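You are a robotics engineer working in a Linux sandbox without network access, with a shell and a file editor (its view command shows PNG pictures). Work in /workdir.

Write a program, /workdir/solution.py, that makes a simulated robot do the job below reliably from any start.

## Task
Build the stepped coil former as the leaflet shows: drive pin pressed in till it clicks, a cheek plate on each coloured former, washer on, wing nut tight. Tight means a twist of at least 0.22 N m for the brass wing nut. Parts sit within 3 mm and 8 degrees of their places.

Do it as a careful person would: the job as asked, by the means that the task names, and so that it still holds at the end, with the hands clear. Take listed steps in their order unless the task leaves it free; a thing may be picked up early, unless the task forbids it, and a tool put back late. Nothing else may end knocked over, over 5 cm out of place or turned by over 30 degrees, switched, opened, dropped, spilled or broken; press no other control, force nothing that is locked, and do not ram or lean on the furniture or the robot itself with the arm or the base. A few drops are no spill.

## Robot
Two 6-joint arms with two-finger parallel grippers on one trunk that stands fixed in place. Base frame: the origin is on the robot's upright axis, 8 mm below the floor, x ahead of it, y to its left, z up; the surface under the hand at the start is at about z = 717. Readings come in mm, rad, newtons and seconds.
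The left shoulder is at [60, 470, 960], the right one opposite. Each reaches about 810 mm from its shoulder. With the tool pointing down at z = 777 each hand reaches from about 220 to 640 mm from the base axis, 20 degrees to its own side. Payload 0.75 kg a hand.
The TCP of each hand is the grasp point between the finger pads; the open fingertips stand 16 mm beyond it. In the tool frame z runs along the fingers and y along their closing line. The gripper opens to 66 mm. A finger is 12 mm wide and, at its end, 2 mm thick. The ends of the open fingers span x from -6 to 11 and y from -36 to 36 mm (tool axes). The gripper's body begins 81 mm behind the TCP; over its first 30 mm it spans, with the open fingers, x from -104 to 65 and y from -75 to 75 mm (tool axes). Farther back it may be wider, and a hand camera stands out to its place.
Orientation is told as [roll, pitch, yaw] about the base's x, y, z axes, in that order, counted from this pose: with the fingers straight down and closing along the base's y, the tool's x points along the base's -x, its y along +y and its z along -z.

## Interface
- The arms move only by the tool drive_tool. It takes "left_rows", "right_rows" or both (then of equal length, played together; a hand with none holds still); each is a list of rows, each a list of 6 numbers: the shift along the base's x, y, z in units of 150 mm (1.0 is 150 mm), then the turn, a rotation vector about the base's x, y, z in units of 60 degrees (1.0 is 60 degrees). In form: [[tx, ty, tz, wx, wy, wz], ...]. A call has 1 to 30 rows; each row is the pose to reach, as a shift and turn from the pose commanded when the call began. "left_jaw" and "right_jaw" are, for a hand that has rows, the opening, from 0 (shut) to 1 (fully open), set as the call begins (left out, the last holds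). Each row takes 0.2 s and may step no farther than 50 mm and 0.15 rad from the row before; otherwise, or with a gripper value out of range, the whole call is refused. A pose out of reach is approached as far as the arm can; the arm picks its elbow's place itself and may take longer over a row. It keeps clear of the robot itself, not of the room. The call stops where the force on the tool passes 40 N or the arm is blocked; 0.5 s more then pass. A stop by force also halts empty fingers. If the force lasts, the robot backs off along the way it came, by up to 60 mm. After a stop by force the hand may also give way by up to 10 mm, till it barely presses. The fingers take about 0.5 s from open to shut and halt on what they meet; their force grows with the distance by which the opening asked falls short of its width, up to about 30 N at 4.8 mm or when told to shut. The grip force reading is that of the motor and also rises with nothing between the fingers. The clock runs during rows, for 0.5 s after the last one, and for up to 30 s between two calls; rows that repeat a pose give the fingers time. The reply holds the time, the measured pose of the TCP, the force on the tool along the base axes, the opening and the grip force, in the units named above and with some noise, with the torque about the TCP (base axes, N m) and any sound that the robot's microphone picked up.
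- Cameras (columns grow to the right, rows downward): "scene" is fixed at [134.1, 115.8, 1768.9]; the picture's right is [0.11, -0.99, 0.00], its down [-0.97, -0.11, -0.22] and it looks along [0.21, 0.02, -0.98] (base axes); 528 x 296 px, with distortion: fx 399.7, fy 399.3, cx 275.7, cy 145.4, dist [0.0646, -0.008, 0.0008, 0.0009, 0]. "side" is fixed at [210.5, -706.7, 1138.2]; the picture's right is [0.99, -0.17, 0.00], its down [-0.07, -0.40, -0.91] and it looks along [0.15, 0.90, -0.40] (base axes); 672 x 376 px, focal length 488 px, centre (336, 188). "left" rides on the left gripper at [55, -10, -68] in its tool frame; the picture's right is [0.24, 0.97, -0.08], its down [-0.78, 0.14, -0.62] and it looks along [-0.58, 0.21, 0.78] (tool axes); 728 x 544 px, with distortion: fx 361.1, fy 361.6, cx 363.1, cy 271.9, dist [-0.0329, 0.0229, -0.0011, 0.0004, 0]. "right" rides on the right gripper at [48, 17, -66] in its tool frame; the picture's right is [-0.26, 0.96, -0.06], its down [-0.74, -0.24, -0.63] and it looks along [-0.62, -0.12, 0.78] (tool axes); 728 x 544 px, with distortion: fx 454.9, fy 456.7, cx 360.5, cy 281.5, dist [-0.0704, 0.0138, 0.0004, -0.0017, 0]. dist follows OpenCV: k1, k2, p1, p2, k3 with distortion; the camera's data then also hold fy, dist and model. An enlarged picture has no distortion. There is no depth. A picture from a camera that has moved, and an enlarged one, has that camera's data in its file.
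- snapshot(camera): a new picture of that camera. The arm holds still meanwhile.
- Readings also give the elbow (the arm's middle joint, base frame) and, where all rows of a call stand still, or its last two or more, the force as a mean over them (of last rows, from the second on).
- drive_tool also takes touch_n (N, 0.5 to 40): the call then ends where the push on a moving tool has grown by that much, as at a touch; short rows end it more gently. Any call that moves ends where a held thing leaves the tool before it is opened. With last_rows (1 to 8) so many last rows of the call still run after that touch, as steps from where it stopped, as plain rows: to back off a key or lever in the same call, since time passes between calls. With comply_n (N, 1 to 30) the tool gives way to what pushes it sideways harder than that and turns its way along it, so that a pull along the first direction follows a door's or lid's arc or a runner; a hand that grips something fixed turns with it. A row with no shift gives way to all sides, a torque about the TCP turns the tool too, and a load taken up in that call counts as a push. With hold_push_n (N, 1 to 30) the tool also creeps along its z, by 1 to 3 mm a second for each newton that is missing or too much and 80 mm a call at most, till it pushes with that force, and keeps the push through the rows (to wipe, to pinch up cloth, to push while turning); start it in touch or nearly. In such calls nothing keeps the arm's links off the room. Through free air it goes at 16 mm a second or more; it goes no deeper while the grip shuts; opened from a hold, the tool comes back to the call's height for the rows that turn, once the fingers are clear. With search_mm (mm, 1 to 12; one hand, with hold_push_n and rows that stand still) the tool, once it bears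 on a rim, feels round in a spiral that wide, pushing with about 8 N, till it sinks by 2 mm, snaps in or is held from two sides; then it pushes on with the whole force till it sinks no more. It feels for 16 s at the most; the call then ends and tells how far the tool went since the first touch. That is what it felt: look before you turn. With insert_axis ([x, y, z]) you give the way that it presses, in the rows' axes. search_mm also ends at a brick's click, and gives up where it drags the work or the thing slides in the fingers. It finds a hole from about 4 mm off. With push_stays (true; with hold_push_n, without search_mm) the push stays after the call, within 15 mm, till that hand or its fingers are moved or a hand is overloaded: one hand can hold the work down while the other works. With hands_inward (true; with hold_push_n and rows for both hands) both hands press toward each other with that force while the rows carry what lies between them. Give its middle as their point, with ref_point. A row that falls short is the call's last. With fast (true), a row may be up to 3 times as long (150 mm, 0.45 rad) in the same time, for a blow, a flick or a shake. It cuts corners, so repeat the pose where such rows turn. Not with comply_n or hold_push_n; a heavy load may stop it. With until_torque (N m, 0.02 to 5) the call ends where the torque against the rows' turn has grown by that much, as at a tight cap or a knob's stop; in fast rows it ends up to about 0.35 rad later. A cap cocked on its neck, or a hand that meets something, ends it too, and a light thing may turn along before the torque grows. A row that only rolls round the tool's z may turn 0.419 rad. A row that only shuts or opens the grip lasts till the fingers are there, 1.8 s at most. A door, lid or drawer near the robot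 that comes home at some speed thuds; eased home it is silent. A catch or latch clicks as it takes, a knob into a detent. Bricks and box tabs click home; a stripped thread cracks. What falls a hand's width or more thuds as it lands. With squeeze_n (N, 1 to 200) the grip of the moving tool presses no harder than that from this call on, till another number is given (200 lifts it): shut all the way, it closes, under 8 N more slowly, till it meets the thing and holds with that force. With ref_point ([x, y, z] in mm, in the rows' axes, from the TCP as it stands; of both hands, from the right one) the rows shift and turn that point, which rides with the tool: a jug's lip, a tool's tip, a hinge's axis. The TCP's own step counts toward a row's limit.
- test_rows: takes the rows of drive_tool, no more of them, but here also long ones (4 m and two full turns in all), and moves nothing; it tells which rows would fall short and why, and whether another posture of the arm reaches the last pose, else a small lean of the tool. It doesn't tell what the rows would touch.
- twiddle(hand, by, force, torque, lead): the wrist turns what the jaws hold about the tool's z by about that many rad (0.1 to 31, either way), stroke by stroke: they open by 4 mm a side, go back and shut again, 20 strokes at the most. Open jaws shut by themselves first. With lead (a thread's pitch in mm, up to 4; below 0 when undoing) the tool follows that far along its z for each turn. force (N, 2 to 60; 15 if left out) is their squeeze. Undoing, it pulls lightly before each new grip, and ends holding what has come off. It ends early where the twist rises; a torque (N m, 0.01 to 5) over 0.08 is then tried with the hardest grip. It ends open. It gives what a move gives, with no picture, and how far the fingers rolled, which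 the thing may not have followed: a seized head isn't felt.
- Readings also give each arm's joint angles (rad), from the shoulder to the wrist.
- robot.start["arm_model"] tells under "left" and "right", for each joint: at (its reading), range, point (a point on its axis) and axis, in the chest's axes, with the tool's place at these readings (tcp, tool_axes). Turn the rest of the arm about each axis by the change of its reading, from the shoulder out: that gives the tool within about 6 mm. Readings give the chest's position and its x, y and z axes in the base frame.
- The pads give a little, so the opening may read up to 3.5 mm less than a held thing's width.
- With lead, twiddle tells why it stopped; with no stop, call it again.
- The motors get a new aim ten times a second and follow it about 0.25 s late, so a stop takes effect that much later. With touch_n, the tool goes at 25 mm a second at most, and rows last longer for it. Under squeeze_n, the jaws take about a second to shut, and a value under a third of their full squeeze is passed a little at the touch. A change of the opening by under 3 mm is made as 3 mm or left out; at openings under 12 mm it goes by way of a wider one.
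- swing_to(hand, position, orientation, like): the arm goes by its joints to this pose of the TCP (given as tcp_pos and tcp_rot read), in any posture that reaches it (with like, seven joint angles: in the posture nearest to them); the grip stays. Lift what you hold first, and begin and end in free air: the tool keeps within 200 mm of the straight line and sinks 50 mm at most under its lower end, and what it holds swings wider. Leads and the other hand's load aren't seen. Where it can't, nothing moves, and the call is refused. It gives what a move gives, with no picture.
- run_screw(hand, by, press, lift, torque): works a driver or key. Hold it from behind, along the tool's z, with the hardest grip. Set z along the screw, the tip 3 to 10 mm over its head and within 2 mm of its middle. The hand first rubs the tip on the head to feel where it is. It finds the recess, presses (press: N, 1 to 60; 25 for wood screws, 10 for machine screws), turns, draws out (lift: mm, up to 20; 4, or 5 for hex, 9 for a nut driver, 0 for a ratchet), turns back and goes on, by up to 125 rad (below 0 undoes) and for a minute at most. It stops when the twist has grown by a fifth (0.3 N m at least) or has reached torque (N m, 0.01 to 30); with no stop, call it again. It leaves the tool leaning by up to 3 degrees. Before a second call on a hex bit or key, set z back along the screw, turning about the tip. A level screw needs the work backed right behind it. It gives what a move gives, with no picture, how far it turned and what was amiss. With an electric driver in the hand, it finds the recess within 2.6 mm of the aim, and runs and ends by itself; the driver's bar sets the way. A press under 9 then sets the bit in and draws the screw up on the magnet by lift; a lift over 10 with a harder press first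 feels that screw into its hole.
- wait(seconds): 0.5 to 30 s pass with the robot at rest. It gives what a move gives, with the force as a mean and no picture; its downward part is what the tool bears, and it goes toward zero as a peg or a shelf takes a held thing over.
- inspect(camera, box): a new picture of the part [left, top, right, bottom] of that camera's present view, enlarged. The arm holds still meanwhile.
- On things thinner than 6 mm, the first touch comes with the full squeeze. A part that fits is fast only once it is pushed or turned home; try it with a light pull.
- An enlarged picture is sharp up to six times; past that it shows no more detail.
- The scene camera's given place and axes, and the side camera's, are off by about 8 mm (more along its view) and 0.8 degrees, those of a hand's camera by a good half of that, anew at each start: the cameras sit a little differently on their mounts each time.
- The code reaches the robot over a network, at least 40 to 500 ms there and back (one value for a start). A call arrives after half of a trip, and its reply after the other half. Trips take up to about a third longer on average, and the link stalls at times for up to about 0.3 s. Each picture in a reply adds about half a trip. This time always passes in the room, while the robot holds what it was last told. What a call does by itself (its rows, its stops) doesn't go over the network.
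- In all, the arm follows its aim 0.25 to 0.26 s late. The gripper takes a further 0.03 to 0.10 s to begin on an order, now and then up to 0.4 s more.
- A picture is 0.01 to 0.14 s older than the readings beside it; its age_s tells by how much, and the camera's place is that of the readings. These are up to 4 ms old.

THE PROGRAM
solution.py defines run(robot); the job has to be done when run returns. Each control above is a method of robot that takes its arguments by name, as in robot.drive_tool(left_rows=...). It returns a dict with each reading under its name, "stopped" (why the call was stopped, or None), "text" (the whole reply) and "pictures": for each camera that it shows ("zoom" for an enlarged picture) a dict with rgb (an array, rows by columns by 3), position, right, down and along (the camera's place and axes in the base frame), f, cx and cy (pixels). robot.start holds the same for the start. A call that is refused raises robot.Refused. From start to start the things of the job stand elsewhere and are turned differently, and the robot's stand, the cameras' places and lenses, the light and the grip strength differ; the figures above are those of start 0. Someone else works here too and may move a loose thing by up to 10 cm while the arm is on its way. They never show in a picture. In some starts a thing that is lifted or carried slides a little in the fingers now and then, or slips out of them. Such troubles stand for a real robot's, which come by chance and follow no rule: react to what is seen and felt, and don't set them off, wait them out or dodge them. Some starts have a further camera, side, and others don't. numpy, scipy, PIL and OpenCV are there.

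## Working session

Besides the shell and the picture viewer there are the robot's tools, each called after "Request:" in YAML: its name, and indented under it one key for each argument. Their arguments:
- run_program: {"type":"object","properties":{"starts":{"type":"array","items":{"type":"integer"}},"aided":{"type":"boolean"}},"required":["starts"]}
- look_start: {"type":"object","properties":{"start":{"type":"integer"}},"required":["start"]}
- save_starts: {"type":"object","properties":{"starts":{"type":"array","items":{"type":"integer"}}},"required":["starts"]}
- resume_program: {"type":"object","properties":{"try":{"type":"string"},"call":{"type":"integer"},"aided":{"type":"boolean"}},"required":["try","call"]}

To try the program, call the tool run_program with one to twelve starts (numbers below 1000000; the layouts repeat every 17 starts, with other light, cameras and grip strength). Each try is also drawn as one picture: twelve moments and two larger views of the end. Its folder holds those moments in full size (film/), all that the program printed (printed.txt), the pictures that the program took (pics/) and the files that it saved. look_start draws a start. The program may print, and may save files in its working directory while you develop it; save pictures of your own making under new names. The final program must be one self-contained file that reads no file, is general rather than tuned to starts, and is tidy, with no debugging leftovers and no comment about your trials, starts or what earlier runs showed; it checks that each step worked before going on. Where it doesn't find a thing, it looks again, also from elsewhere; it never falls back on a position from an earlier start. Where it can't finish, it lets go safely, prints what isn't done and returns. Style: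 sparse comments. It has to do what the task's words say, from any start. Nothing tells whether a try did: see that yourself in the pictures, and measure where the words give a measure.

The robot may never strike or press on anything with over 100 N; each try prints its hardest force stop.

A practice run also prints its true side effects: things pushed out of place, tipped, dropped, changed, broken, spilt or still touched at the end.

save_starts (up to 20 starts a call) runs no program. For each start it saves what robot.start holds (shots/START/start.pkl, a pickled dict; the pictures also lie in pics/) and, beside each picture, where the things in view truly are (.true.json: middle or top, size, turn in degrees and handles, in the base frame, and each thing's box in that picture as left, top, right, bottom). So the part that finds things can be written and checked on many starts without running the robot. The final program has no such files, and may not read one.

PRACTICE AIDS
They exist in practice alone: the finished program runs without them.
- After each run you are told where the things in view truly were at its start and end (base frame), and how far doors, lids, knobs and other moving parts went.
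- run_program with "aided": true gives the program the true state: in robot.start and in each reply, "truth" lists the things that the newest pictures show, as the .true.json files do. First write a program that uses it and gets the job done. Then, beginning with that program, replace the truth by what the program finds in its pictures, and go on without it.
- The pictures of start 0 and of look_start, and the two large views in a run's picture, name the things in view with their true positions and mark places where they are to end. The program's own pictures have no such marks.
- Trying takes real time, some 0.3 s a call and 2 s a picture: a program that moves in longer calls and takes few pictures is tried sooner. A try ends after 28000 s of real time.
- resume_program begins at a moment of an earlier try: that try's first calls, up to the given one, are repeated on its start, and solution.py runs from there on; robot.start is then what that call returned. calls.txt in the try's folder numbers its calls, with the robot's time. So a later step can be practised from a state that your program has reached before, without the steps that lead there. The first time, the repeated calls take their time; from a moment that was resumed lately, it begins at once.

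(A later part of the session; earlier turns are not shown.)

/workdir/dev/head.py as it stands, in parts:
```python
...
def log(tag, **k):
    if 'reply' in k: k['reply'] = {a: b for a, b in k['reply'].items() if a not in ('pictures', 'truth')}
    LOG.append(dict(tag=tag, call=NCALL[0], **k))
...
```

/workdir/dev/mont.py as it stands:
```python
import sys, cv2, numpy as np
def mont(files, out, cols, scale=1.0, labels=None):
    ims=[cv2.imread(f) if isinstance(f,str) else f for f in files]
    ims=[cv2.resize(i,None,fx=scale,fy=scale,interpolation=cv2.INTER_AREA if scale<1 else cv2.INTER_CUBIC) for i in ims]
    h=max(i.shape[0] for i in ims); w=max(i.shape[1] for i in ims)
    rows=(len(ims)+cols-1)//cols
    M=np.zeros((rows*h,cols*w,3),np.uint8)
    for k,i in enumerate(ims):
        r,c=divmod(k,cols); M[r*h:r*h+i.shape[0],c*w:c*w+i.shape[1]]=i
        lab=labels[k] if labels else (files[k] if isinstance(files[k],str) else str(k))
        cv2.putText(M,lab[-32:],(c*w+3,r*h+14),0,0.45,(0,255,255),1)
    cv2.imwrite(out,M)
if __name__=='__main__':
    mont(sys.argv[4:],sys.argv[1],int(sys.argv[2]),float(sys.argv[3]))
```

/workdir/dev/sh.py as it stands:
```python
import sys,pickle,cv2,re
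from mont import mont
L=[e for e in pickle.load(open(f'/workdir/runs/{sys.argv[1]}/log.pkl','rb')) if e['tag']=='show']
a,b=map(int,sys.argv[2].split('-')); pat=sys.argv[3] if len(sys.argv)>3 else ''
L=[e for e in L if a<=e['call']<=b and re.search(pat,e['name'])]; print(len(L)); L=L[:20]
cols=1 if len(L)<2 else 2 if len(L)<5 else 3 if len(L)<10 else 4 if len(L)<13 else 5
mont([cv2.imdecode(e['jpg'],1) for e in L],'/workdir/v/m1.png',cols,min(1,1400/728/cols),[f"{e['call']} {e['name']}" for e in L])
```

```bash
cd /workdir && for s in 35 47 48 49; do echo == $s; grep -E "pin|press|push|straight|SOUND" runs/036_start$s/notes.txt | grep -vE "table|spot|refresh"| cut -c1-130; done
```

```text
== 35
94 plan pin 0.723 right tilt 0.0 19.555 0
105 held pin 0.902 0.637 [-0.28 -0.06 -0.    0.    1.06  0.  ] w 4.2
110 held pin 0.981 0.662 [ 0.02 -0.1  -0.    0.1   0.    0.  ] w 4.2
115 held pin 0.883 0.662 [-1.26  0.21 -4.   -0.17 -1.08  0.  ] w 4.2
118 RUB pin 0 [-0.4  -1.44 -2.26] [0.  0.1 3.1]
120    push 5 [ 0.85  0.08 -7.32]
121    push 7 [ 0.84  0.96 -9.7 ]
122    push 9 [  0.65   0.87 -10.69]
122 TRY pin 0 [0.13 0.37 2.1 ] [  0.65   0.87 -10.69] [-3.5 -3.4 11.3]
123 home pin [  0.74   0.86 -10.4 ] -12.963
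132 pin top 0.806 1.0 [-0.62 -0.38  4.03]
140 press 4 [-0.81 -0.91  3.78] [ 0.  -0.9  5.6]
141 press 6 [ 0.11 -0.32  3.51] [1.4 1.3 8.3]
142 press 10 [ 0.21 -0.21  3.52] [2.4 2.7 9.6]
143 press 14 [ 0.21 -0.61  3.12] [ 0.7  1.3 13.5]
144 SOUND snap
144 press 18 [-0.3  -1.93 -1.01] [-0.2 -1.2 15.4]
152 pin top 0.894 1.0 [ 0.23 -2.19 -0.31]
163 straight [ 0.17  0.47 -6.73] 4.2
171 pin top 0.669 1.0 [ 1.75 -2.63  0.03]
183 straight [ 1.24  0.37 -7.1 ] 4.2
191 pin top 0.875 1.0 [-1.53  0.34  0.01]
203 straight [-0.64  0.16 -6.89] 4.2
211 pin top 0.9 1.0 [ 0.3   0.35 -0.61]
211 CHECKPOINT pin t 563.5 cpu 68.948
== 47
76 plan pin 3.748 right tilt 0.63 19.78 0
88 held pin 0.885 0.762 [ 4.77 -0.92 -0.93 -0.16 -4.7  -0.01] w 4.1
93 held pin 0.981 0.65 [-5.95  0.85  1.34  0.08  2.76  0.  ] w 4.3
98 held pin 0.95 0.65 [ 0.6  -0.12  0.02  0.22  1.68 -0.  ] w 4.3
104 RUB pin 0 [ 0.76 -0.67 -1.26] [-1.3 -0.1  2.3]
106    push 5 [ 0.03  0.06 -8.18]
107    push 7 [-0.37 -0.11 -8.69]
108    push 9 [ 0.15 -0.14 -9.58]
108 TRY pin 0 [-0.83  0.15  1.9 ] [ 0.15 -0.14 -9.58] [-0.7 -1.9 11.5]
109 home pin [-0.49  0.   -9.52] -13.488
118 pin top 0.856 1.0 [-0.43  0.54  3.78]
122 press 4 [ 0.76 -1.9   5.17] [-0.4 -1.1  8.8]
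123 press 6 [ 0.38 -1.4   5.08] [ 2.4 -2.4  9.9]
124 press 10 [ 0.77 -1.    4.97] [ 1.6 -3.  10. ]
125 press 14 [-0.33 -0.41  4.64] [-0.6  1.7 12.2]
126 press 18 [-0.44  0.07  2.72] [ 1.3 -0.7 14.9]
127 SOUND snap
127 press 22 [-0.41 -0.73  0.44] [ 1.  -0.2 19.2]
133 pin top 0.925 1.0 [ 1.39  0.74 -0.38]
142 straight [-0.43  0.78 -8.57] 4.3
148 pin top 0.863 1.0 [ 0.38 -0.07 -0.04]
148 CHECKPOINT pin t 350.3 cpu 62.094
== 48
76 plan pin 3.136 right tilt 0.5 19.549 0
88 held pin 0.941 0.637 [-0.16 -0.02 -0.    0.02 -1.44  0.  ] w 3.9
94 held pin 0.959 0.613 [-0.06  0.13 -0.   -0.05  0.48  0.  ] w 3.9
100 held pin 0.99 0.637 [ 0.27 -0.07 -0.03 -0.04 -0.51 -0.01] w 3.9
106 RUB pin 0 [-0.3   0.21 -2.72] [-4.3 -7.7  3.1]
108    push 5 [-0.92  0.32 -6.43]
109    push 7 [-0.84 -0.26 -7.62]
110    push 9 [ 0.17 -0.85 -8.3 ]
110 TRY pin 0 [ 0.21 -0.22  3.87] [ 0.17 -0.85 -8.3 ] [-3.3 -4.7 12.4]
111 home pin [-0.16 -0.83 -8.34] -12.949
120 pin top 0.875 1.0 [ 0.11 -0.07  4.94]
128 press 4 [ 0.46 -0.13  4.74] [-0.6  0.3  7.3]
129 press 6 [ 0.82 -0.64  4.59] [ 1.6 -2.1  8.4]
130 press 10 [ 0.42 -0.24  4.5 ] [ 0.3 -0.6  9.9]
131 press 14 [0.06 0.17 4.34] [ 0.9 -1.7 13.8]
132 press 18 [1.98 1.66 3.26] [ 1.2 -1.9 17.6]
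133 SOUND snap
133 press 22 [-0.01  2.72 -0.22] [-0.8  0.6 18.9]
141 pin top 0.919 1.0 [-0.49  2.97 -0.2 ]
150 straight [ 0.14 -0.35 -8.18] 4.2
158 pin top 0.919 1.0 [-0.19 -0.35  0.22]
158 CHECKPOINT pin t 373.8 cpu 61.064
== 49
51 plan pin 3.558 left tilt 0.63 19.972 0
66 held pin 0.909 0.55 [ 3.19  0.66  2.36 -0.04  0.33  0.  ] w 4.5
71 held pin 0.86 0.625 [-1.3  -0.17  0.29  1.08 -8.75  0.07] w 4.5
76 held pin 0.789 0.637 [-3.5  -0.64 -2.17 -0.95  7.74 -0.08] w 4.5
82 RUB pin 0 [ 0.38 -0.84 -0.72] [ 5.7 -0.9  7.9]
84    push 5 [ 0.92 -1.07 -0.92]
84 TRY pin 0 [ 0.09 -0.54  1.76] [ 0.92 -1.07 -0.92] [ 5.8 -1.  10.6]
87 held pin 0.867 0.625 [ 0.7   0.17  0.   -0.25  0.93 -0.  ] w 4.5
92 RUB pin 1 [ 0.87 -0.52 -3.81] [-0.1  0.5  2.9]
94    push 5 [ 1.09 -0.48 -9.35]
95    push 7 [ 1.19  0.11 -9.6 ]
96    push 9 [  1.35   0.13 -10.8 ]
96 TRY pin 1 [ 0.03 -0.08  2.2 ] [  1.35   0.13 -10.8 ] [ 4.8 -1.4 12.8]
97 home pin [  1.37   0.05 -10.51] -13.934
105 pin top 0.725 1.0 [-0.49 -0.02  2.98]
113 press 4 [ 0.54 -0.26  4.46] [-2.   1.5  6.6]
114 press 6 [ 0.24 -0.06  4.38] [0.4 0.  5.9]
115 press 10 [-0.77  0.62  4.34] [-3.8  3.5  9. ]
116 press 14 [-0.37  0.23  3.92] [-4.6  2.5 12.8]
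117 SOUND snap
117 press 18 [-0.56  0.86  0.52] [ 2.4 -1.6 15.6]
124 pin top 0.694 1.0 [0.08 0.17 0.73]
124 CHECKPOINT pin t 325.1 cpu 61.277
```

```bash
cd /workdir/dev && python3 sh.py 036_start2 140-252 "pin|held" && cp ../v/m1.png ../v/a1.png; cd ..; grep -vE "settle|^[0-9]+ cal | drag |spot|down|held|at grip|width|plan" runs/036_start52/notes.txt | cut -c1-120 | awk '$1>=440 && $1<=1101' | grep -vE "twist|stroke" | head -130
```

```text
15
444 refresh cheek 0.939 0.891 [ 0.12 -0.03  0.22  0.    0.01  0.08]
446 refresh cheek 0.948 0.914 [-0.04 -0.14 -0.05  0.01 -0.01  0.03]
456 refresh mandrel 0.913 0.387 [-0.4  -0.21  1.14 -0.11  0.05 -0.08]
464 TRY cheek 0 [ 0.99 -0.14  1.35] [-0.39  0.24 -7.77] [-1.   1.5  0.6]
466 STIR 1 [ -0.42   0.04 -23.58] [  7.1 -10.4  -2.5]
472 home cheek [ -0.5   -0.68 -77.58] -77.448
475 refresh cheek 0.798 0.891 [-0.08 -0.7  -0.15 -0.01  0.01  0.01]
475 CHECKPOINT cheek t 1092.9 cpu 123.599
480 refresh blue 1.0 0.881 [ 0.13  0.04 -0.01  0.01 -0.   -0.09]
482 refresh blue 0.977 0.924 [ 0.2  -0.32 -0.03  0.02 -0.02  0.05]
494 refresh mandrel 0.92 0.322 [ 0.15 -0.62 -1.26 -0.08  0.07 -0.74]
502 RUB blue 0 [ 1.09 -0.25  0.1 ] [-0.1 -0.2 11.9]
503 TRY blue 0 [-0.25 -0.5   2.95] [-0.51 -0.41 -6.3 ] [-4.5 -6.7 -1.5]
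505 STIR 1 [  0.56   0.37 -14.67] [-2.3 -5.9  5.9]
509 STIR 2 [  0.29  -0.05 -12.11] [ 2.4  5.1 -1.9]
511 STIR 3 [ -0.18  -0.35 -21.6 ] [-3.6 -7.  -1.5]
517 home blue [  0.8   -0.42 -73.11] -73.746
520 refresh blue 0.738 0.873 [ 0.52  0.16  1.5   0.01 -0.01  0.17]
520 CHECKPOINT blue t 1180.8 cpu 125.998
525 refresh cheek 0.939 0.891 [ 0.17  0.25  0.47  0.    0.01 -0.06]
527 refresh cheek 0.969 0.891 [-0.07 -0.31 -0.29 -0.01 -0.04  0.04]
537 refresh mandrel 0.927 0.385 [ 0.79  0.33 -0.42 -0.09 -0.18  0.42]
541 TRY cheek 0 [0.07 0.01 2.84] [-0.33  0.31 -5.58] [ 0.8 -0.7  2.2]
545 STIR 1 [ -0.29   0.88 -45.11] [  6.7 -11.7  -1.9]
549 home cheek [ -0.74   0.03 -61.06] -62.643
552 refresh cheek 0.812 0.875 [-0.29 -0.07  1.56  0.01 -0.01 -0.12]
552 CHECKPOINT cheek t 1241.2 cpu 127.821
557 refresh green 1.0 0.897 [ 0.14  0.02  0.24 -0.    0.   -0.14]
559 refresh green 1.0 0.922 [ 0.18 -0.05 -0.1  -0.01  0.01  0.01]
569 refresh mandrel 0.877 0.362 [-0.26 -0.33  1.51  0.01 -0.1  -0.05]
573 TRY green 0 [-0.05  0.05  2.26] [ 0.2   0.38 -8.24] [-1.7 -2.2  0.8]
575 STIR 1 [ -0.48  -0.08 -22.42] [-0.5 -3.3  0.7]
580 home green [ -0.53  -0.22 -58.97] -58.942
583 refresh green 0.748 0.888 [-0.38  0.07  0.53  0.   -0.01  0.07]
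583 CHECKPOINT green t 1298.5 cpu 130.128
588 refresh cheek 0.974 0.906 [-0.14 -0.04  0.88  0.01  0.01  0.27]
590 refresh cheek 0.961 0.914 [-0.16 -0.21 -0.2  -0.02 -0.05  0.09]
603 refresh mandrel 0.741 0.573 [-0.41  0.47  0.71  0.04 -0.03  0.27]
610 TRY cheek 0 [-0.48 -0.22  3.21] [-0.28  0.61 -9.5 ] [-2.8  3.2  0.8]
612 STIR 1 [ -0.8   -0.19 -23.88] [-2.9  6.1 -1.3]
616 home cheek [ -0.23   0.57 -48.48] -47.838
619 refresh cheek 0.763 0.891 [ 0.2  -0.26 -0.78 -0.    0.01 -0.02]
619 CHECKPOINT cheek t 1364.6 cpu 132.555
625 refresh yellow 1.0 0.947 [ 0.14  0.01  0.63  0.    0.01 -0.02]
627 refresh yellow 0.977 0.974 [ 0.21 -0.3  -0.17  0.02  0.03 -0.  ]
641 refresh mandrel 0.871 0.451 [ 0.34 -0.58 -0.13 -0.11  0.05 -0.41]
649 TRY yellow 0 [0.26 0.08 2.52] [ 0.54  0.35 -6.4 ] [-0.8  0.7  2.8]
652 STIR 1 [ -0.32  -0.17 -22.89] [-3.1 -6.  -1.9]
656 home yellow [  0.45   0.31 -45.58] -44.137
659 refresh yellow 0.838 0.921 [-0.1   0.5  -0.27 -0.   -0.    0.71]
659 CHECKPOINT yellow t 1436.8 cpu 135.442
664 refresh cheek 0.982 0.891 [-0.09 -0.29  0.32  0.01  0.01  0.03]
666 refresh cheek 0.987 0.914 [ 0.01  0.15 -0.28  0.03 -0.04 -0.05]
678 refresh mandrel 0.904 0.375 [-0.25  0.65 -1.15  0.2   0.11  0.58]
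686 TRY cheek 0 [-0.04 -1.65  3.67] [-0.38 -0.53 -8.32] [-0.5 -0.3  0.7]
688 STIR 1 [ -0.22  -0.63 -14.89] [ 4.  -5.8  4.2]
694 STIR 2 [ -0.47  -0.7  -12.66] [ 4.9 -7.6 -1.1]
696 STIR 3 [ -0.18   0.25 -21.9 ] [  7.1 -11.2  -2. ]
699 home cheek [  0.01  -0.51 -32.58] -33.033
702 refresh cheek 0.821 0.914 [ 0.04 -0.18  0.44 -0.01  0.03  0.2 ]
702 CHECKPOINT cheek t 1511.1 cpu 138.044
707 refresh red 1.0 0.964 [ 0.16  0.01  0.94  0.   -0.   -0.04]
709 refresh red 1.0 1.0 [ 0.18 -0.18 -0.15  0.   -0.    0.03]
723 refresh mandrel 0.794 0.478 [-0.09 -0.26  0.82 -0.04  0.01 -0.69]
731 TRY red 0 [ 0.24 -0.96  3.16] [-0.55 -0.53 -8.98] [ 0.2 -0.2  1. ]
735 home red [ -0.4   -0.6  -30.64] -29.332
738 refresh red 0.875 1.0 [-0.1  -0.48 -0.47 -0.    0.    0.11]
738 CHECKPOINT red t 1567.5 cpu 141.484
743 refresh cheek 1.0 0.891 [-0.43  0.09  0.57  0.    0.01  0.06]
745 refresh cheek 0.974 0.938 [ 0.17  0.07  0.06  0.   -0.01 -0.  ]
758 refresh mandrel 0.832 0.352 [-0.82  0.38  0.72 -0.01  0.05  1.08]
766 TRY cheek 0 [-0.29 -3.37  8.08] [ 0.66  0.07 -9.05] [ 0.5 -1.7  1.8]
769 home cheek [  0.72  -0.13 -16.39] -18.228
772 refresh cheek 0.904 0.898 [ 0.71  0.03 -1.45  0.02  0.   -0.35]
772 CHECKPOINT cheek t 1619.7 cpu 143.721
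776 refresh washer 0.988 1.0 [ 0.13  0.27  0.32 -0.   -0.   -0.  ]
778 refresh washer 0.956 1.0 [-0.08 -0.03  0.24 -0.01  0.    0.2 ]
790 refresh mandrel 0.911 0.79 [ 0.58 -0.19 -1.16  0.05 -0.02 -0.56]
798 TRY washer 0 [-0.91  0.41  1.93] [-0.39 -0.54 -6.55] [ 0.4 -1.7  2. ]
801 home washer [ -0.62  -0.66 -13.22] -14.34
804 refresh washer 0.875 1.0 [ 0.2  -0.6  -0.33  0.   -0.    0.  ]
804 CHECKPOINT washer t 1671.5 cpu 149.578
806 REFUSED [ 197.68 -317.89  738.58] fall short: row 5, 6 (row 5: the arm would meet the robot's body; short by 63.0 mm
807 REFUSED [ 203.07 -317.54  737.44] fall short: row 5, 6 (row 5: the arm would meet the robot's body; short by 17.0 mm
808 REFUSED [ 196.87 -317.94  739.04] fall short: row 6 (row 6: the arm would meet the robot's body; short by 10.0 mm an
812 refresh nut 0.734 1.0 [ 0.62 -0.16  0.54 -0.02  0.    0.18]
814 refresh nut 0.699 1.0 [-0.02  0.05  0.71 -0.03 -0.    0.15]
822 TROUBLE the wing nut slipped out of the fingers
828 FOUND mandrel [345.39  -2.54 741.78] 0.002 0.829
835 FOUND nut [ 216.19 -320.33  731.81] 0.066 0.771
836 REFUSED [ 219.25 -315.59  738.91] fall short: row 5, 6 (row 5: the arm would meet the robot's body; short by 29.0 mm
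837 REFUSED [ 212.86 -315.96  738.64] fall short: row 5, 6 (row 5: the arm would meet the robot's body; short by 42.0 mm
838 REFUSED [ 225.84 -315.42  738.35] fall short: row 6 (row 6: the arm would meet the robot's body; short by 13.0 mm an
844 refresh nut 0.814 1.0 [ 0.45  0.24  0.71  2.    2.01 -0.05]
846 refresh nut 0.764 1.0 [-0.14 -0.03 -0.66  0.03  0.04 -0.15]
859 refresh mandrel 0.616 0.492 [ 0.34 -0.57  0.13  0.01  0.01  1.62]
864 TRY nut 0 [0.16 0.1  3.89] [ 0.52 -0.22 -2.72] [0.2 1.4 5.9]
866 home nut [ 0.56 -0.29 -2.85] -11.661
870 refresh mandrel 0.986 0.291 [-0.51  0.68  0.08 -0.01  0.03 -1.73]
870 NUT 0.806 [ 0.01 -0.37  9.35] 0.859 0.452
877 refresh mandrel 0.943 0.364 [ 0.21 -0.24 -0.14 -0.1  -0.04  0.03]
877 NUT 0.835 [ 0.12 -0.31  9.13] 0.476 1.724
884 refresh mandrel 0.824 0.282 [-0.07  0.27 -0.04  0.01  0.03 -0.04]
884 NUT 0.835 [ 0.08 -0.39  8.28] 0.503 1.653
894 refresh mandrel 0.835 0.35 [ 0.   -0.01 -0.03  0.09  0.07 -0.08]
894 NUT 0.853 [ 0.06 -0.38  7.57] 0.383 1.762
904 refresh mandrel 0.826 0.352 [ 0.06  0.16  0.15  0.02 -0.    0.03]
904 NUT 0.694 [ 0.07 -0.4   6.74] 0.565 1.695
910 refresh mandrel 0.808 0.338 [-0.14  0.    0.04  0.03  0.   -0.04]
910 NUT 0.829 [ 0.09 -0.39  6.14] 0.492 1.693
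918 refresh mandrel 0.797 0.365 [ 0.16  0.07  0.17 -0.    0.01 -0.04]
918 NUT 0.871 [ 0.09 -0.42  5.39] 0.534 1.701
926 refresh mandrel 0.942 0.359 [ 0.04 -0.42 -0.12 -0.1  -0.05  0.17]
926 NUT 0.835 [ 0.05 -0.33  4.79] 0.479 1.769
935 refresh mandrel 0.926 0.363 [-0.15  0.08 -0.07 -0.03  0.02 -0.11]
935 NUT 0.765 [ 0.06 -0.34  4.09] 0.962 1.684
945 refresh mandrel 0.952 0.365 [ 0.31 -0.03  0.   -0.05 -0.07  0.28]
945 NUT 0.824 [ 0.11 -0.35  3.44] 1.351 1.718
955 refresh mandrel 0.789 0.271 [-0.15  0.15  0.59  0.04  0.02 -0.2 ]
955 NUT 0.788 [ 0.1  -0.37  2.29] 0.569 1.629
963 refresh mandrel 0.933 0.361 [-0.01 -0.11 -0.22  0.02  0.04 -0.07]
963 NUT 0.807 [ 0.06 -0.38  1.56] 0.505 1.777
988 refresh mandrel 0.765 0.332 [-0.04  0.35  0.13  0.11  0.06 -0.04]
988 NUT 0.829 [ 0.06 -0.39  0.83] 0.386 1.837
1013 refresh mandrel 0.741 0.315 [-0.16 -0.3  -0.1  -0.17 -0.    1.  ]
1013 NUT 0.788 [ 0.08 -0.33  0.26] 0.635 2.021
1026 STOPPED stopped in row 3 (right hand): the force on the tool passed its limit at 40 N (the readings are from after 
1026 TROUBLE the right arm was stopped: stopped in row 3 (right hand): the force on the tool passed its limit at 40 N (t
1034 FOUND mandrel [331.72   1.58 742.22] 0.003 0.676
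1040 FOUND nut [331.51   2.03 829.85] 0.001 0.853
```

View /workdir/v/a1.png

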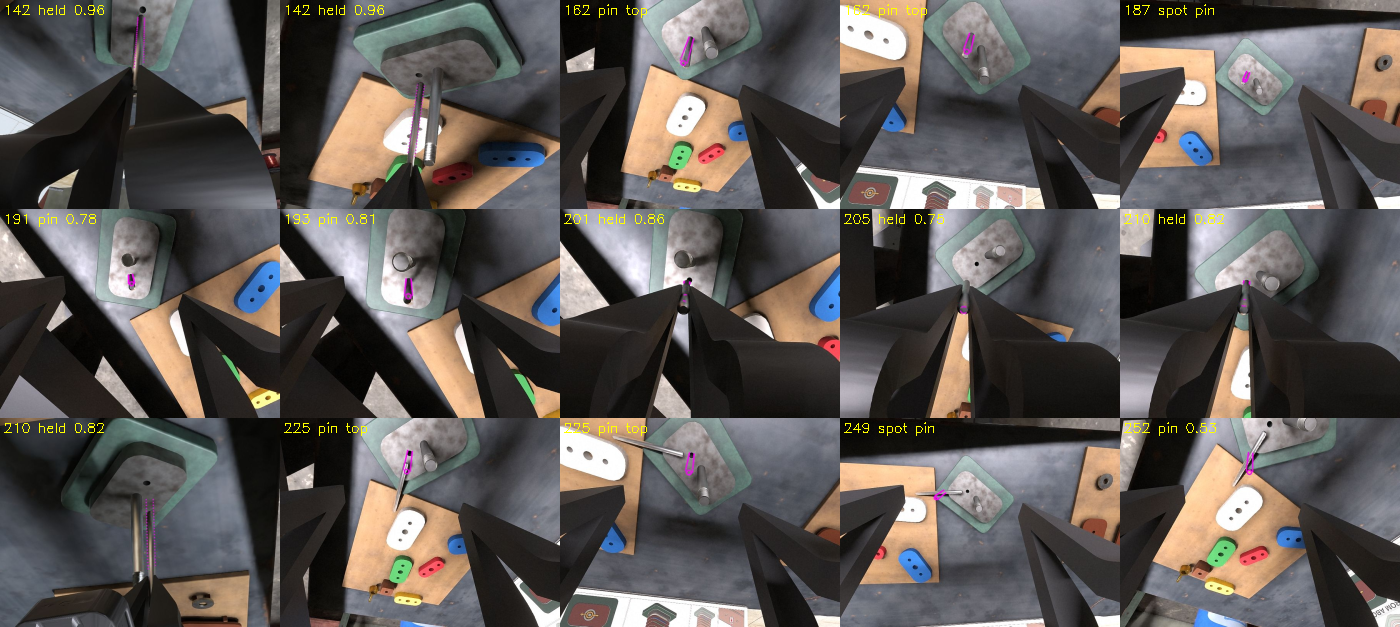

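```bash
cd /workdir && grep -vE "settle|^[0-9]+ cal | drag " runs/036_start52/notes.txt | cut -c1-130 | awk '$1>=963 && $1<=1101'; cd dev; python3 - <<'E'
import pickle,cv2,numpy as np
L=[e for e in pickle.load(open('/workdir/runs/036_start2/log.pkl','rb')) if e['tag']=='show' and e['call'] in (162,191,193)]
ims=[cv2.imdecode(e['jpg'],1) for e in L]; print([i.shape for i in ims])
out=[cv2.resize(im[y:y+200,x:x+175],None,fx=2,fy=2,interpolation=cv2.INTER_CUBIC) for im,(x,y) in zip(ims,[(260,40),(270,30),(250,60),(250,80)])]
cv2.imwrite('/workdir/v/a2.png',np.hstack(out))
E
```

```text
963 refresh mandrel 0.933 0.361 [-0.01 -0.11 -0.22  0.02  0.04 -0.07]
963 NUT 0.807 [ 0.06 -0.38  1.56] 0.505 1.777
970    twist -1.054 0.07 [ 0.42 -1.37  0.26] 26.0 [-4.1 -7.7  0.8]
971    twist -0.799 0.08 [-1.12  0.75 -1.94] 26.0 [-4.9 -9.4  0. ]
972    twist -0.55 0.03 [ 1.6  -0.87  0.36] 26.0 [-4.4 -7.2  0.9]
973    twist -0.304 0.08 [-1.46  0.62 -0.16] 26.0 [-4.3 -8.5  0.4]
974    twist -0.052 0.13 [-0.97  0.74 -0.97] 26.0 [ 1.2  4.1 -0.8]
975    twist 0.189 0.09 [-0.4   0.2  -1.08] 26.2 [-2.9 -3.   0.5]
976    twist 0.444 0.09 [-0.28 -0.66  1.71] 26.0 [-2.  -1.6  0.1]
977    twist 0.691 0.09 [0.35 1.43 0.34] 26.2 [1.  2.6 2.3]
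978    twist 0.94 0.09 [-0.02  0.2   0.16] 26.2 [ 6.4 10.8 -0.6]
979    twist 1.186 0.09 [-0.86 -0.73  0.33] 26.2 [ 3.   5.4 -0.3]
980    twist 1.434 0.12 [-0.16 -0.01 -0.03] 26.2 [5.7 9.1 0.3]
981    twist 1.689 0.08 [-0.41  0.04  0.1 ] 26.2 [ 0.   0.1 -0.4]
982    twist 1.929 0.09 [0.17 0.33 0.09] 26.2 [2.5 5.9 0.5]
983    twist 2.185 0.09 [0.56 0.44 0.05] 26.2 [4.4 6.9 0. ]
984    twist 2.433 0.1 [ 0.73  0.18 -0.07] 26.2 [6.1 9.  0.1]
985    twist 2.688 0.04 [ 1.19 -0.21  1.49] 26.2 [ 0.1 -1.4  0.1]
988 refresh mandrel 0.765 0.332 [-0.04  0.35  0.13  0.11  0.06 -0.04]
988 NUT 0.829 [ 0.06 -0.39  0.83] 0.386 1.837
995    twist -1.103 0.04 [0.68 2.33 2.04] 26.0 [-2.3 -4.7  0.4]
996    twist -0.856 0.05 [ 0.25 -1.17 -1.09] 26.0 [-4.2 -7.7  0.4]
997    twist -0.603 0.04 [-0.23  1.03 -0.36] 26.0 [-1.1 -1.   1.5]
998    twist -0.356 0.1 [-0.53 -0.55  0.1 ] 26.2 [1.3 4.  1.4]
999    twist -0.101 0.11 [-0.54  0.02  0.1 ] 26.0 [-5.  -7.7  0.6]
1000    twist 0.141 0.12 [-0.62 -0.34  0.75] 26.0 [-4.3 -7.2 -0.4]
1001    twist 0.389 0.11 [0.05 1.38 0.51] 26.0 [-2.6 -2.6  1.3]
1002    twist 0.642 0.06 [-0.42 -1.27 -1.58] 26.0 [2.  4.5 0.7]
1003    twist 0.884 0.05 [1.93 1.04 4.53] 26.0 [-1.6 -3.3 -2.6]
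1004    twist 1.138 0.08 [1.66 1.79 3.05] 26.2 [3.7 5.8 2.3]
1005    twist 1.381 0.1 [2.17 1.48 2.57] 26.5 [4.  5.8 8.7]
1006    twist 1.64 0.06 [2.19 0.77 2.8 ] 26.8 [5.9 8.1 7.2]
1007    twist 1.881 0.11 [ 1.55 -0.11  2.43] 27.0 [ 0.6 -1.2 11.6]
1008    twist 2.132 0.13 [ 2.13 -0.18  2.17] 26.5 [ 6.4  5.1 16. ]
1009    twist 2.375 0.16 [ 2.21 -0.57  2.33] 26.2 [ 3.8  1.6 15.9]
1010    twist 2.634 0.14 [ 2.23 -0.7   2.12] 26.5 [ 4.9  1.3 21.2]
1013 refresh mandrel 0.741 0.315 [-0.16 -0.3  -0.1  -0.17 -0.    1.  ]
1013 NUT 0.788 [ 0.08 -0.33  0.26] 0.635 2.021
1020    twist -1.301 0.05 [-1.    1.16  3.46] 26.0 [-4.3 -9.6  0.2]
1021    twist -1.049 0.06 [ 4.41 -1.94 -0.3 ] 26.0 [1.9 1.7 2.2]
1022    twist -0.803 0.16 [ 4.62 -4.86  0.23] 26.0 [ -2.3 -11.    2.2]
1023    twist -0.542 0.28 [ 6.22 -7.28  0.85] 26.2 [ -5.2 -18.6   5.2]
1024    twist -0.414 0.33 [ 7.02 -3.17  3.73] 26.0 [ -0.2 -15.8  11.1]
1025    twist -0.286 0.28 [ 7.11 -1.22  4.68] 25.5 [ -1.7 -15.4   8.4]
1026 STOPPED stopped in row 3 (right hand): the force on the tool passed its limit at 40 N (the readings are from after the stop);
1026 TROUBLE the right arm was stopped: stopped in row 3 (right hand): the force on the tool passed its limit at 40 N (the reading
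1034 spot mandrel [331.72   1.58 742.22] [0.69, 0.69, 0.69, 0.69, 0.68, 0.68]
1034 FOUND mandrel [331.72   1.58 742.22] 0.003 0.676
1040 spot nut [331.51   2.03 829.85] [0.86, 0.86, 0.86, 0.86, 0.86, 0.86]
1040 FOUND nut [331.51   2.03 829.85] 0.001 0.853
1045 refresh mandrel 0.533 0.544 [-0.07 -0.09  0.38  0.02 -0.07 -0.11]
1045 TROUBLE the mandrel is not where it was
1053 spot mandrel [330.63   1.61 742.88] [0.71, 0.7, 0.7, 0.7, 0.7, 0.7]
1053 FOUND mandrel [330.63   1.61 742.88] 0.009 0.702
1059 spot nut [331.51   1.57 829.44] [0.88, 0.87, 0.87, 0.87, 0.87, 0.87]
1059 FOUND nut [331.51   1.57 829.44] 0.001 0.88
1062 refresh mandrel 0.547 0.549 [ 0.13  0.07  0.11  0.01 -0.05 -0.07]
1062 TROUBLE the mandrel is not where it was
1068 spot mandrel [331.2    1.33 742.52] [0.7, 0.7, 0.7, 0.69, 0.69, 0.69]
1068 FOUND mandrel [331.2    1.33 742.52] 0.004 0.696
1074 spot nut [331.04   2.07 831.67] [0.88, 0.88, 0.88, 0.88, 0.88, 0.88]
1074 FOUND nut [331.04   2.07 831.67] 0.0 0.884
1077 refresh mandrel 0.57 0.546 [-0.    0.05  0.11  0.04 -0.04 -0.11]
1077 NUT 0.871 [ 0.25  0.22 -0.36] 0.246 1.917
1083    twist -1.196 0.11 [-1.45  0.9  -1.55] 26.0 [-4.7  7.   0.1]
1084    twist -0.94 0.09 [ 1.27 -0.22  0.19] 26.0 [-4.5  6.7 -0.3]
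1085    twist -0.698 0.1 [-0.18 -0.46  0.13] 26.0 [ 0.8 -1.7  0.1]
1086    twist -0.447 0.11 [-0.08  1.01 -0.63] 26.0 [-5.4  6.9  0.9]
1087    twist -0.196 0.12 [-0.06  1.06 -0.65] 26.0 [-0.2 -0.2 -2.6]
1088    twist 0.052 0.11 [ 1.66 -0.13  0.52] 26.2 [-3.8  7.3 -0.5]
1089    twist 0.298 0.14 [2.33 0.25 0.33] 26.2 [ 1.7 -0.5  0.3]
1090    twist 0.545 0.05 [-3.44  0.52 -0.76] 26.0 [ 6.4 -7.9 -1.6]
1091    twist 0.8 0.11 [ 2.04 -0.96  1.4 ] 26.2 [-0.7  0.4  0.6]
1092    twist 1.046 0.08 [-0.69 -0.85  0.37] 25.5 [ 5.9 -7.7 -1.7]
1093    twist 1.284 0.39 [ 1.06  0.24 -0.74] 26.2 [ 3.8 -6.6 -0.8]
1094    twist 1.397 0.53 [ 1.02  0.27 -0.65] 26.2 [ 4.7 -5.5 -2. ]
1096 TIGHT [-0.06  0.   -0.03  0.28  0.42]
1097 refresh mandrel 0.763 0.321 [ 0.41  0.13 -0.18  0.03 -0.04 -1.7 ]
1097 NUT 0.834 [ 0.31  0.43 -0.2 ] 1.601 0.043
1097 CHECKPOINT nut t 2218.8 cpu 216.72
1097 DONE
1101 END t 2231.2 cpu 216.842
[(543, 728, 3), (543, 728, 3), (543, 728, 3), (543, 728, 3), (543, 728, 3)]
```

View /workdir/v/a2.png

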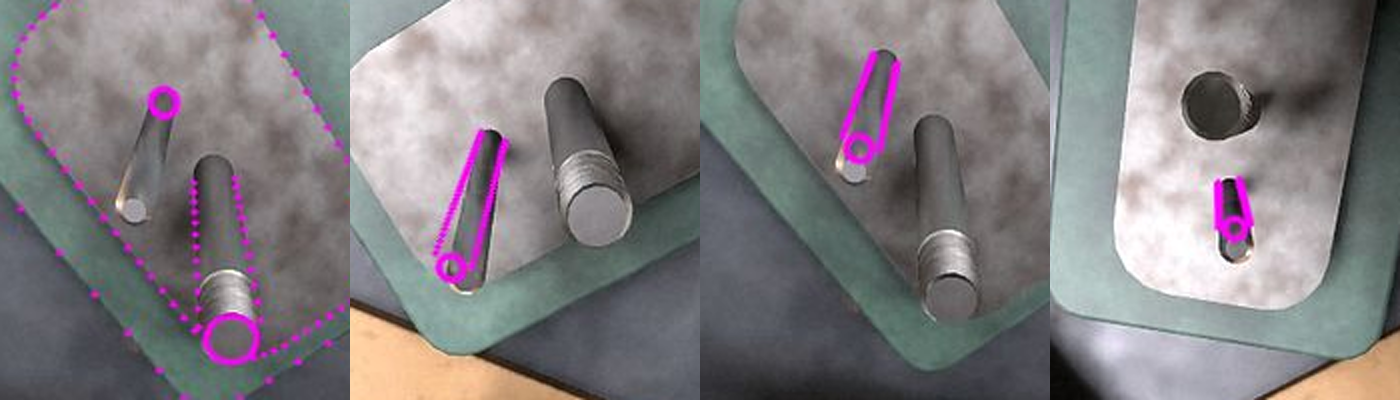

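```bash
cd /workdir && cat dev/lib.py | head -40; python3 - <<'E'
import pickle,numpy as np
np.set_printoptions(precision=1,suppress=True,linewidth=200)
L=[e for e in pickle.load(open('/workdir/runs/036_start52/log.pkl','rb')) if e['tag']=='drive' and 998<=e['call']<=1027]
for e in L:
    r=e['reply']; print(e['call'],e['n'],'d',(e['aim']-e['q0'])*1e3,'miss',(e['q']-e['aim'])*1e3,np.array(r['right_force']),r['right_ft_torque'], r['right_width'])
print(np.round(L[-1]['q'],2)); print(L[-2]['reply']['text'][:900]); print(L[-5]['reply']['text'][:500])
E
ls runs/036_start52/pics | tail -5; ls runs/036_start52/pics | wc -l
```

```text
import sys,pickle,glob,time,os
for f in sorted(glob.glob('/workdir/src/p[1-9].py')): exec(compile(open(f).read(),f,'exec'))
from mont import mont
np.set_printoptions(precision=2,suppress=True,linewidth=200)
def draw(pic,items,im=None):
    im=pic.rgb[...,::-1].astype(np.uint8).copy() if im is None else im
    e=cv2.morphologyEx(pic.clear,cv2.MORPH_GRADIENT,np.ones((2,2)))>0; im[e]=(255,255,0)
    for M,T in items:
        C=inv(pic.cam)@T; L,_=visible(pic,M,C)
        if len(L):
          for u in project(pic,L,C)[1]: cv2.circle(im,tuple(int(v) for v in np.round(u*16)),20,(255,0,255),-1,cv2.LINE_AA,4)
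    return im
KIND={'mandrel':'mandrel','brown':'cheek','wide':'washer','drive':'pin','brass':'nut',**{k:k for k in FORMERS}}
def truth(tr,s=0.96):
    out=[]
    for t in tr:
        k=KIND.get(t['name'].split()[0])
        if k:
            z=t['foot_top_z'][0]+SIZES[k][3]*s if k in('mandrel','nut') else t['centre'][2]+SIZES[k][3]*s/2
            out.append((k,shift(*t['centre'][:2],z)@turn(z=np.radians(t['yaw'])),t.get('tilt')))
    return out
def tscale(tr):
    v=[t['size'][0]/130 for t in tr if t['name'].startswith('mandrel')]+[t['size'][0]/100 for t in tr if t['name'].startswith('brown')][:1]+[t['size'][0]/SIZES[t['name'].split()[0]][0] for t in tr if t['name'].endswith('former')]
    return float(np.mean(v))
def note(*a): print(*a)
def log(*a,**k): pass
def show(*a): pass
import json
def runpics(run):
    """(entry, Picture) for the shown pictures of a run, matched by content."""
    E=[e for e in pickle.load(open(f'/workdir/runs/{run}/log.pkl','rb')) if e['tag']=='show']
    fs=sorted(glob.glob(f'/workdir/runs/{run}/pics/*zoom.png')); th=np.array([cv2.resize(cv2.imread(f),(48,36),interpolation=cv2.INTER_AREA) for f in fs],float); out=[]
    for e in E:
        t=cv2.resize(cv2.imdecode(e['jpg'],1),(48,36),interpolation=cv2.INTER_AREA); f=fs[np.argmin(np.median(np.abs(th-t),(1,2,3))+0.1*np.abs(th-t).mean((1,2,3)))]
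        d=json.load(open(f[:-3]+'json')); d['rgb']=cv2.imread(f)[...,::-1]; p=Picture(d); p.cam=e['cam']; p.file=f
        if 'clear' in e: p.clear=cv2.imdecode(e['clear'],0)
        out.append((e,p))
    return out
class Fake:
    def __init__(s,k): s.start=pickle.load(open(f'/workdir/shots/{k}/start.pkl','rb'))
998 5 d [ -3.6   0.3  -1.8   3.2   3.9 245.5] miss [-1.7 -1.2  2.   5.6  1.7  2.2] [1.3 4.  1.4] [-0.09, 0.03, 0.1] 26.2
999 5 d [  0.5   2.7  -4.8  -6.2  -0.  252.2] miss [ 2.4  0.4 -1.1 -4.4  2.7  2.1] [-5.  -7.7  0.6] [-0.05, 0.06, 0.11] 26.0
1000 5 d [ -3.7   0.3  -0.3   3.9  -1.5 245.3] miss [ 0.1 -2.8  2.8  1.6  0.9 -2.5] [-4.3 -7.2 -0.4] [0.04, -0.06, 0.12] 26.0
1001 5 d [ -1.4   2.8  -2.8  -1.9  -0.3 249.1] miss [ 1.1 -1.3  0.6  0.3 -6.2 -2. ] [-2.6 -2.6  1.3] [-0.05, 0.02, 0.11] 26.0
1002 5 d [ -2.4   0.5   0.8  -0.5   6.2 247.8] miss [ 0.  -0.1  5.6 -1.7 -1.2  5.3] [2.  4.5 0.7] [-0.08, 0.03, 0.06] 26.0
1003 5 d [ -1.2  -1.4  -2.8   1.7   0.6 248.4] miss [ -3.5   0.5 -16.5   4.3  13.1  -6.5] [-1.6 -3.3 -2.6] [0.04, -0.06, 0.05] 26.0
1004 5 d [  2.6  -2.5  20.4  -4.2 -14.3 253.6] miss [ 0.5 -2.9 -5.  -3.8 -3.4  1.2] [3.7 5.8 2.3] [-0.05, 0.04, 0.08] 26.2
1005 5 d [ -1.2   0.4   9.8   4.2   1.7 247.7] miss [-3.8 -2.9 -3.4  5.3 -5.6 -5. ] [4.  5.8 8.7] [0.07, -0.17, 0.1] 26.5
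1006 5 d [  3.4   0.    8.8  -4.8   3.6 254.6] miss [ -2.9  -7.4   4.4   0.7 -10.9   4.7] [5.9 8.1 7.2] [0.16, -0.18, 0.06] 26.8
1007 5 d [  2.8   4.4   1.4  -0.1   8.6 252.8] miss [ -3.8  -5.3   1.7   3.6  -3.  -12.2] [ 0.6 -1.2 11.6] [0.14, -0.39, 0.11] 27.0
1008 5 d [  4.    2.5   3.7  -2.9   0.7 254.8] miss [-6.1 -6.8  5.4  7.6 -8.4 -4.1] [ 6.4  5.1 16. ] [-0.15, -0.29, 0.13] 26.5
1009 5 d [  6.7   4.1  -0.2  -6.8   6.1 258.6] miss [ -9.3  -4.8   1.   15.1  -2.  -15.5] [ 3.8  1.6 15.9] [-0.08, -0.38, 0.16] 26.2
1010 5 d [ 10.1   2.5   3.2 -14.4  -0.1 264.2] miss [-9.1 -6.3  4.6 14.2 -5.7 -4.9] [ 4.9  1.3 21.2] [-0.34, -0.27, 0.14] 26.5
1011 3 d [   0.    0.    0.    0.    0. -150.] miss [ 0.4 -2.6  3.7 -2.5  0.1  9.5] [ 0.1 -3.2 14. ] [-0.02, -0.25, -0.07] 26.5
1014 19 d [    0.      0.      0.      0.      0.  -4052.5] miss [ -6.6 -21.4  76.1  22.9 -75.4   9.5] [ 1.6  3.7 -1.4] [-0.16, 0.11, -0.61] 66.0
1015 4 d [   8.6   17.8 -100.6  -34.8   77.9   11.9] miss [ -1.   13.4  15.8  -1.9  13.4 -13.4] [ -6.2 -12.1  -1.3] [0.04, 0.01, -0.05] 66.0
1016 3 d [  1.  -13.4 -15.8   1.9 -13.4  13.4] miss [  5.8  -5.8   0.2   2.6 -13.  -12. ] [ 0.1  0.8 -3.6] [-0.07, 0.0, 0.03] 66.0
1017 2 d [-5.8  5.8 -0.2 -2.6 13.  12. ] miss [  1.4  -3.5   3.8  -1.6 -12.   -7.6] [2.8 5.  0.5] [-0.02, 0.05, 0.01] 66.0
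1018 2 d [-1.4  3.5 -3.8  1.6 12.   7.6] miss [  1.5  -4.    5.1  -1.7 -12.9  -5.5] [2.  3.7 0.8] [0.06, 0.02, 0.03] 66.0
1020 5 d [  0.8   7.  -10.7  -4.2  15.1 252.1] miss [  4.9  -0.  -12.   -6.3  14.7  -4.9] [-4.3 -9.6  0.2] [0.09, 0.01, 0.05] 26.0
1021 5 d [ -5.    2.8   6.7   5.7 -12.4 243.4] miss [-7.1 -1.4  3.8 -4.7 -8.   8.3] [1.9 1.7 2.2] [-0.08, 0.03, 0.06] 26.0
1022 5 d [  6.6   4.4  -9.3   4.   10.4 255.5] miss [-9.4 -1.2  1.5 -7.   7.2 -9.6] [ -2.3 -11.    2.2] [-0.14, -0.02, 0.16] 26.0
1023 5 d [  8.6   3.6  -6.    6.2  -5.  257. ] miss [-11.8  -2.3   1.5 -13.9  13.7   4.1] [ -5.2 -18.6   5.2] [-0.12, -0.03, 0.28] 26.2
1024 3 d [ 11.3   3.3  -3.6  13.5 -12.7 127.8] miss [-12.   -6.3  -0.8  -5.7  -0.2  -0.1] [ -0.2 -15.8  11.1] [-0.38, 0.2, 0.33] 26.0
1025 3 d [ 11.4   7.2  -0.9   5.4   1.2 130. ] miss [-10.2  -6.7  -3.2  -5.9  -5.1  -1.8] [ -1.7 -15.4   8.4] [-0.34, 0.15, 0.28] 25.5
1026 3 d [  9.6   7.5   1.9   5.5   6.  128. ] miss [-13.4  -7.1  -0.2 -11.4   1.6 -36. ] [-1.6 -3.4 -0.5] [-0.1, 0.05, 0.05] 26.0
[ 1.   0.8  1.   0.   1.3 -0.2]
clock: 2072.9
left_tcp_pos: [301.6, 487.4, 984.1]
left_tcp_rot: [-0.042, 0.032, 0.026]
left_force: [2.1, 0.1, 0.9]
left_ft_torque: [-0.01, 0.02, -0.02]
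left_width: 40.2
left_grasp_force: 0.1
left_joint angles: [-0.105, -0.328, 0.0, 2.166, 0.04, 1.339, -0.091]
left_elbow: [20.0, 466.0, 1262.9]
right_tcp_pos: [348.9, 7.5, 848.1]
right_tcp_rot: [0.026, -0.065, 1.283]
right_force: [-1.7, -15.4, 8.4]
right_ft_torque: [-0.34, 0.15, 0.28]
right_width: 25.5
right_grasp_force: 0.1
right_joint angles: [1.011, 0.803, 0.0, 1.03, 0.045, 1.253, -0.284]
right_elbow: [197.0, -252.1, 1124.9]
right joints allow a turn about the tool's z of: [3.316, -2.793]
chest position: [-0.1, -0.1, 960.1]
chest axes: [[1.0, 0.0, 0.0001], [0.0, 1.0, 0.0003], [-0.0001, -0.0003, 1.0]]
clock: 2068.8
left_tcp_pos: [301.6, 487.4, 984.1]
left_tcp_rot: [-0.042, 0.032, 0.026]
left_force: [2.7, -0.9, 0.8]
left_ft_torque: [-0.01, 0.05, 0.01]
left_width: 40.2
left_grasp_force: 0.1
left_joint angles: [-0.105, -0.328, 0.0, 2.166, 0.04, 1.339, -0.091]
left_elbow: [20.0, 466.0, 1262.9]
right_tcp_pos: [344.7, 3.7, 843.5]
right_tcp_rot: [0.007, -0.054, 1.803]
right_force: [-2.3, -11.0, 2.2]
right_ft_torque: [-0.14, -0.02, 0.16]
right_width: 26.0
right_grasp_force: 0.0
right_joint angles: [1
980_zoom.png
988_zoom.json
988_zoom.png
998_zoom.json
998_zoom.png
500
```

```bash
cd /workdir/dev && python3 sh.py 036_start52 960-1100 "^nut|spot nut"
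```

```text
8
```

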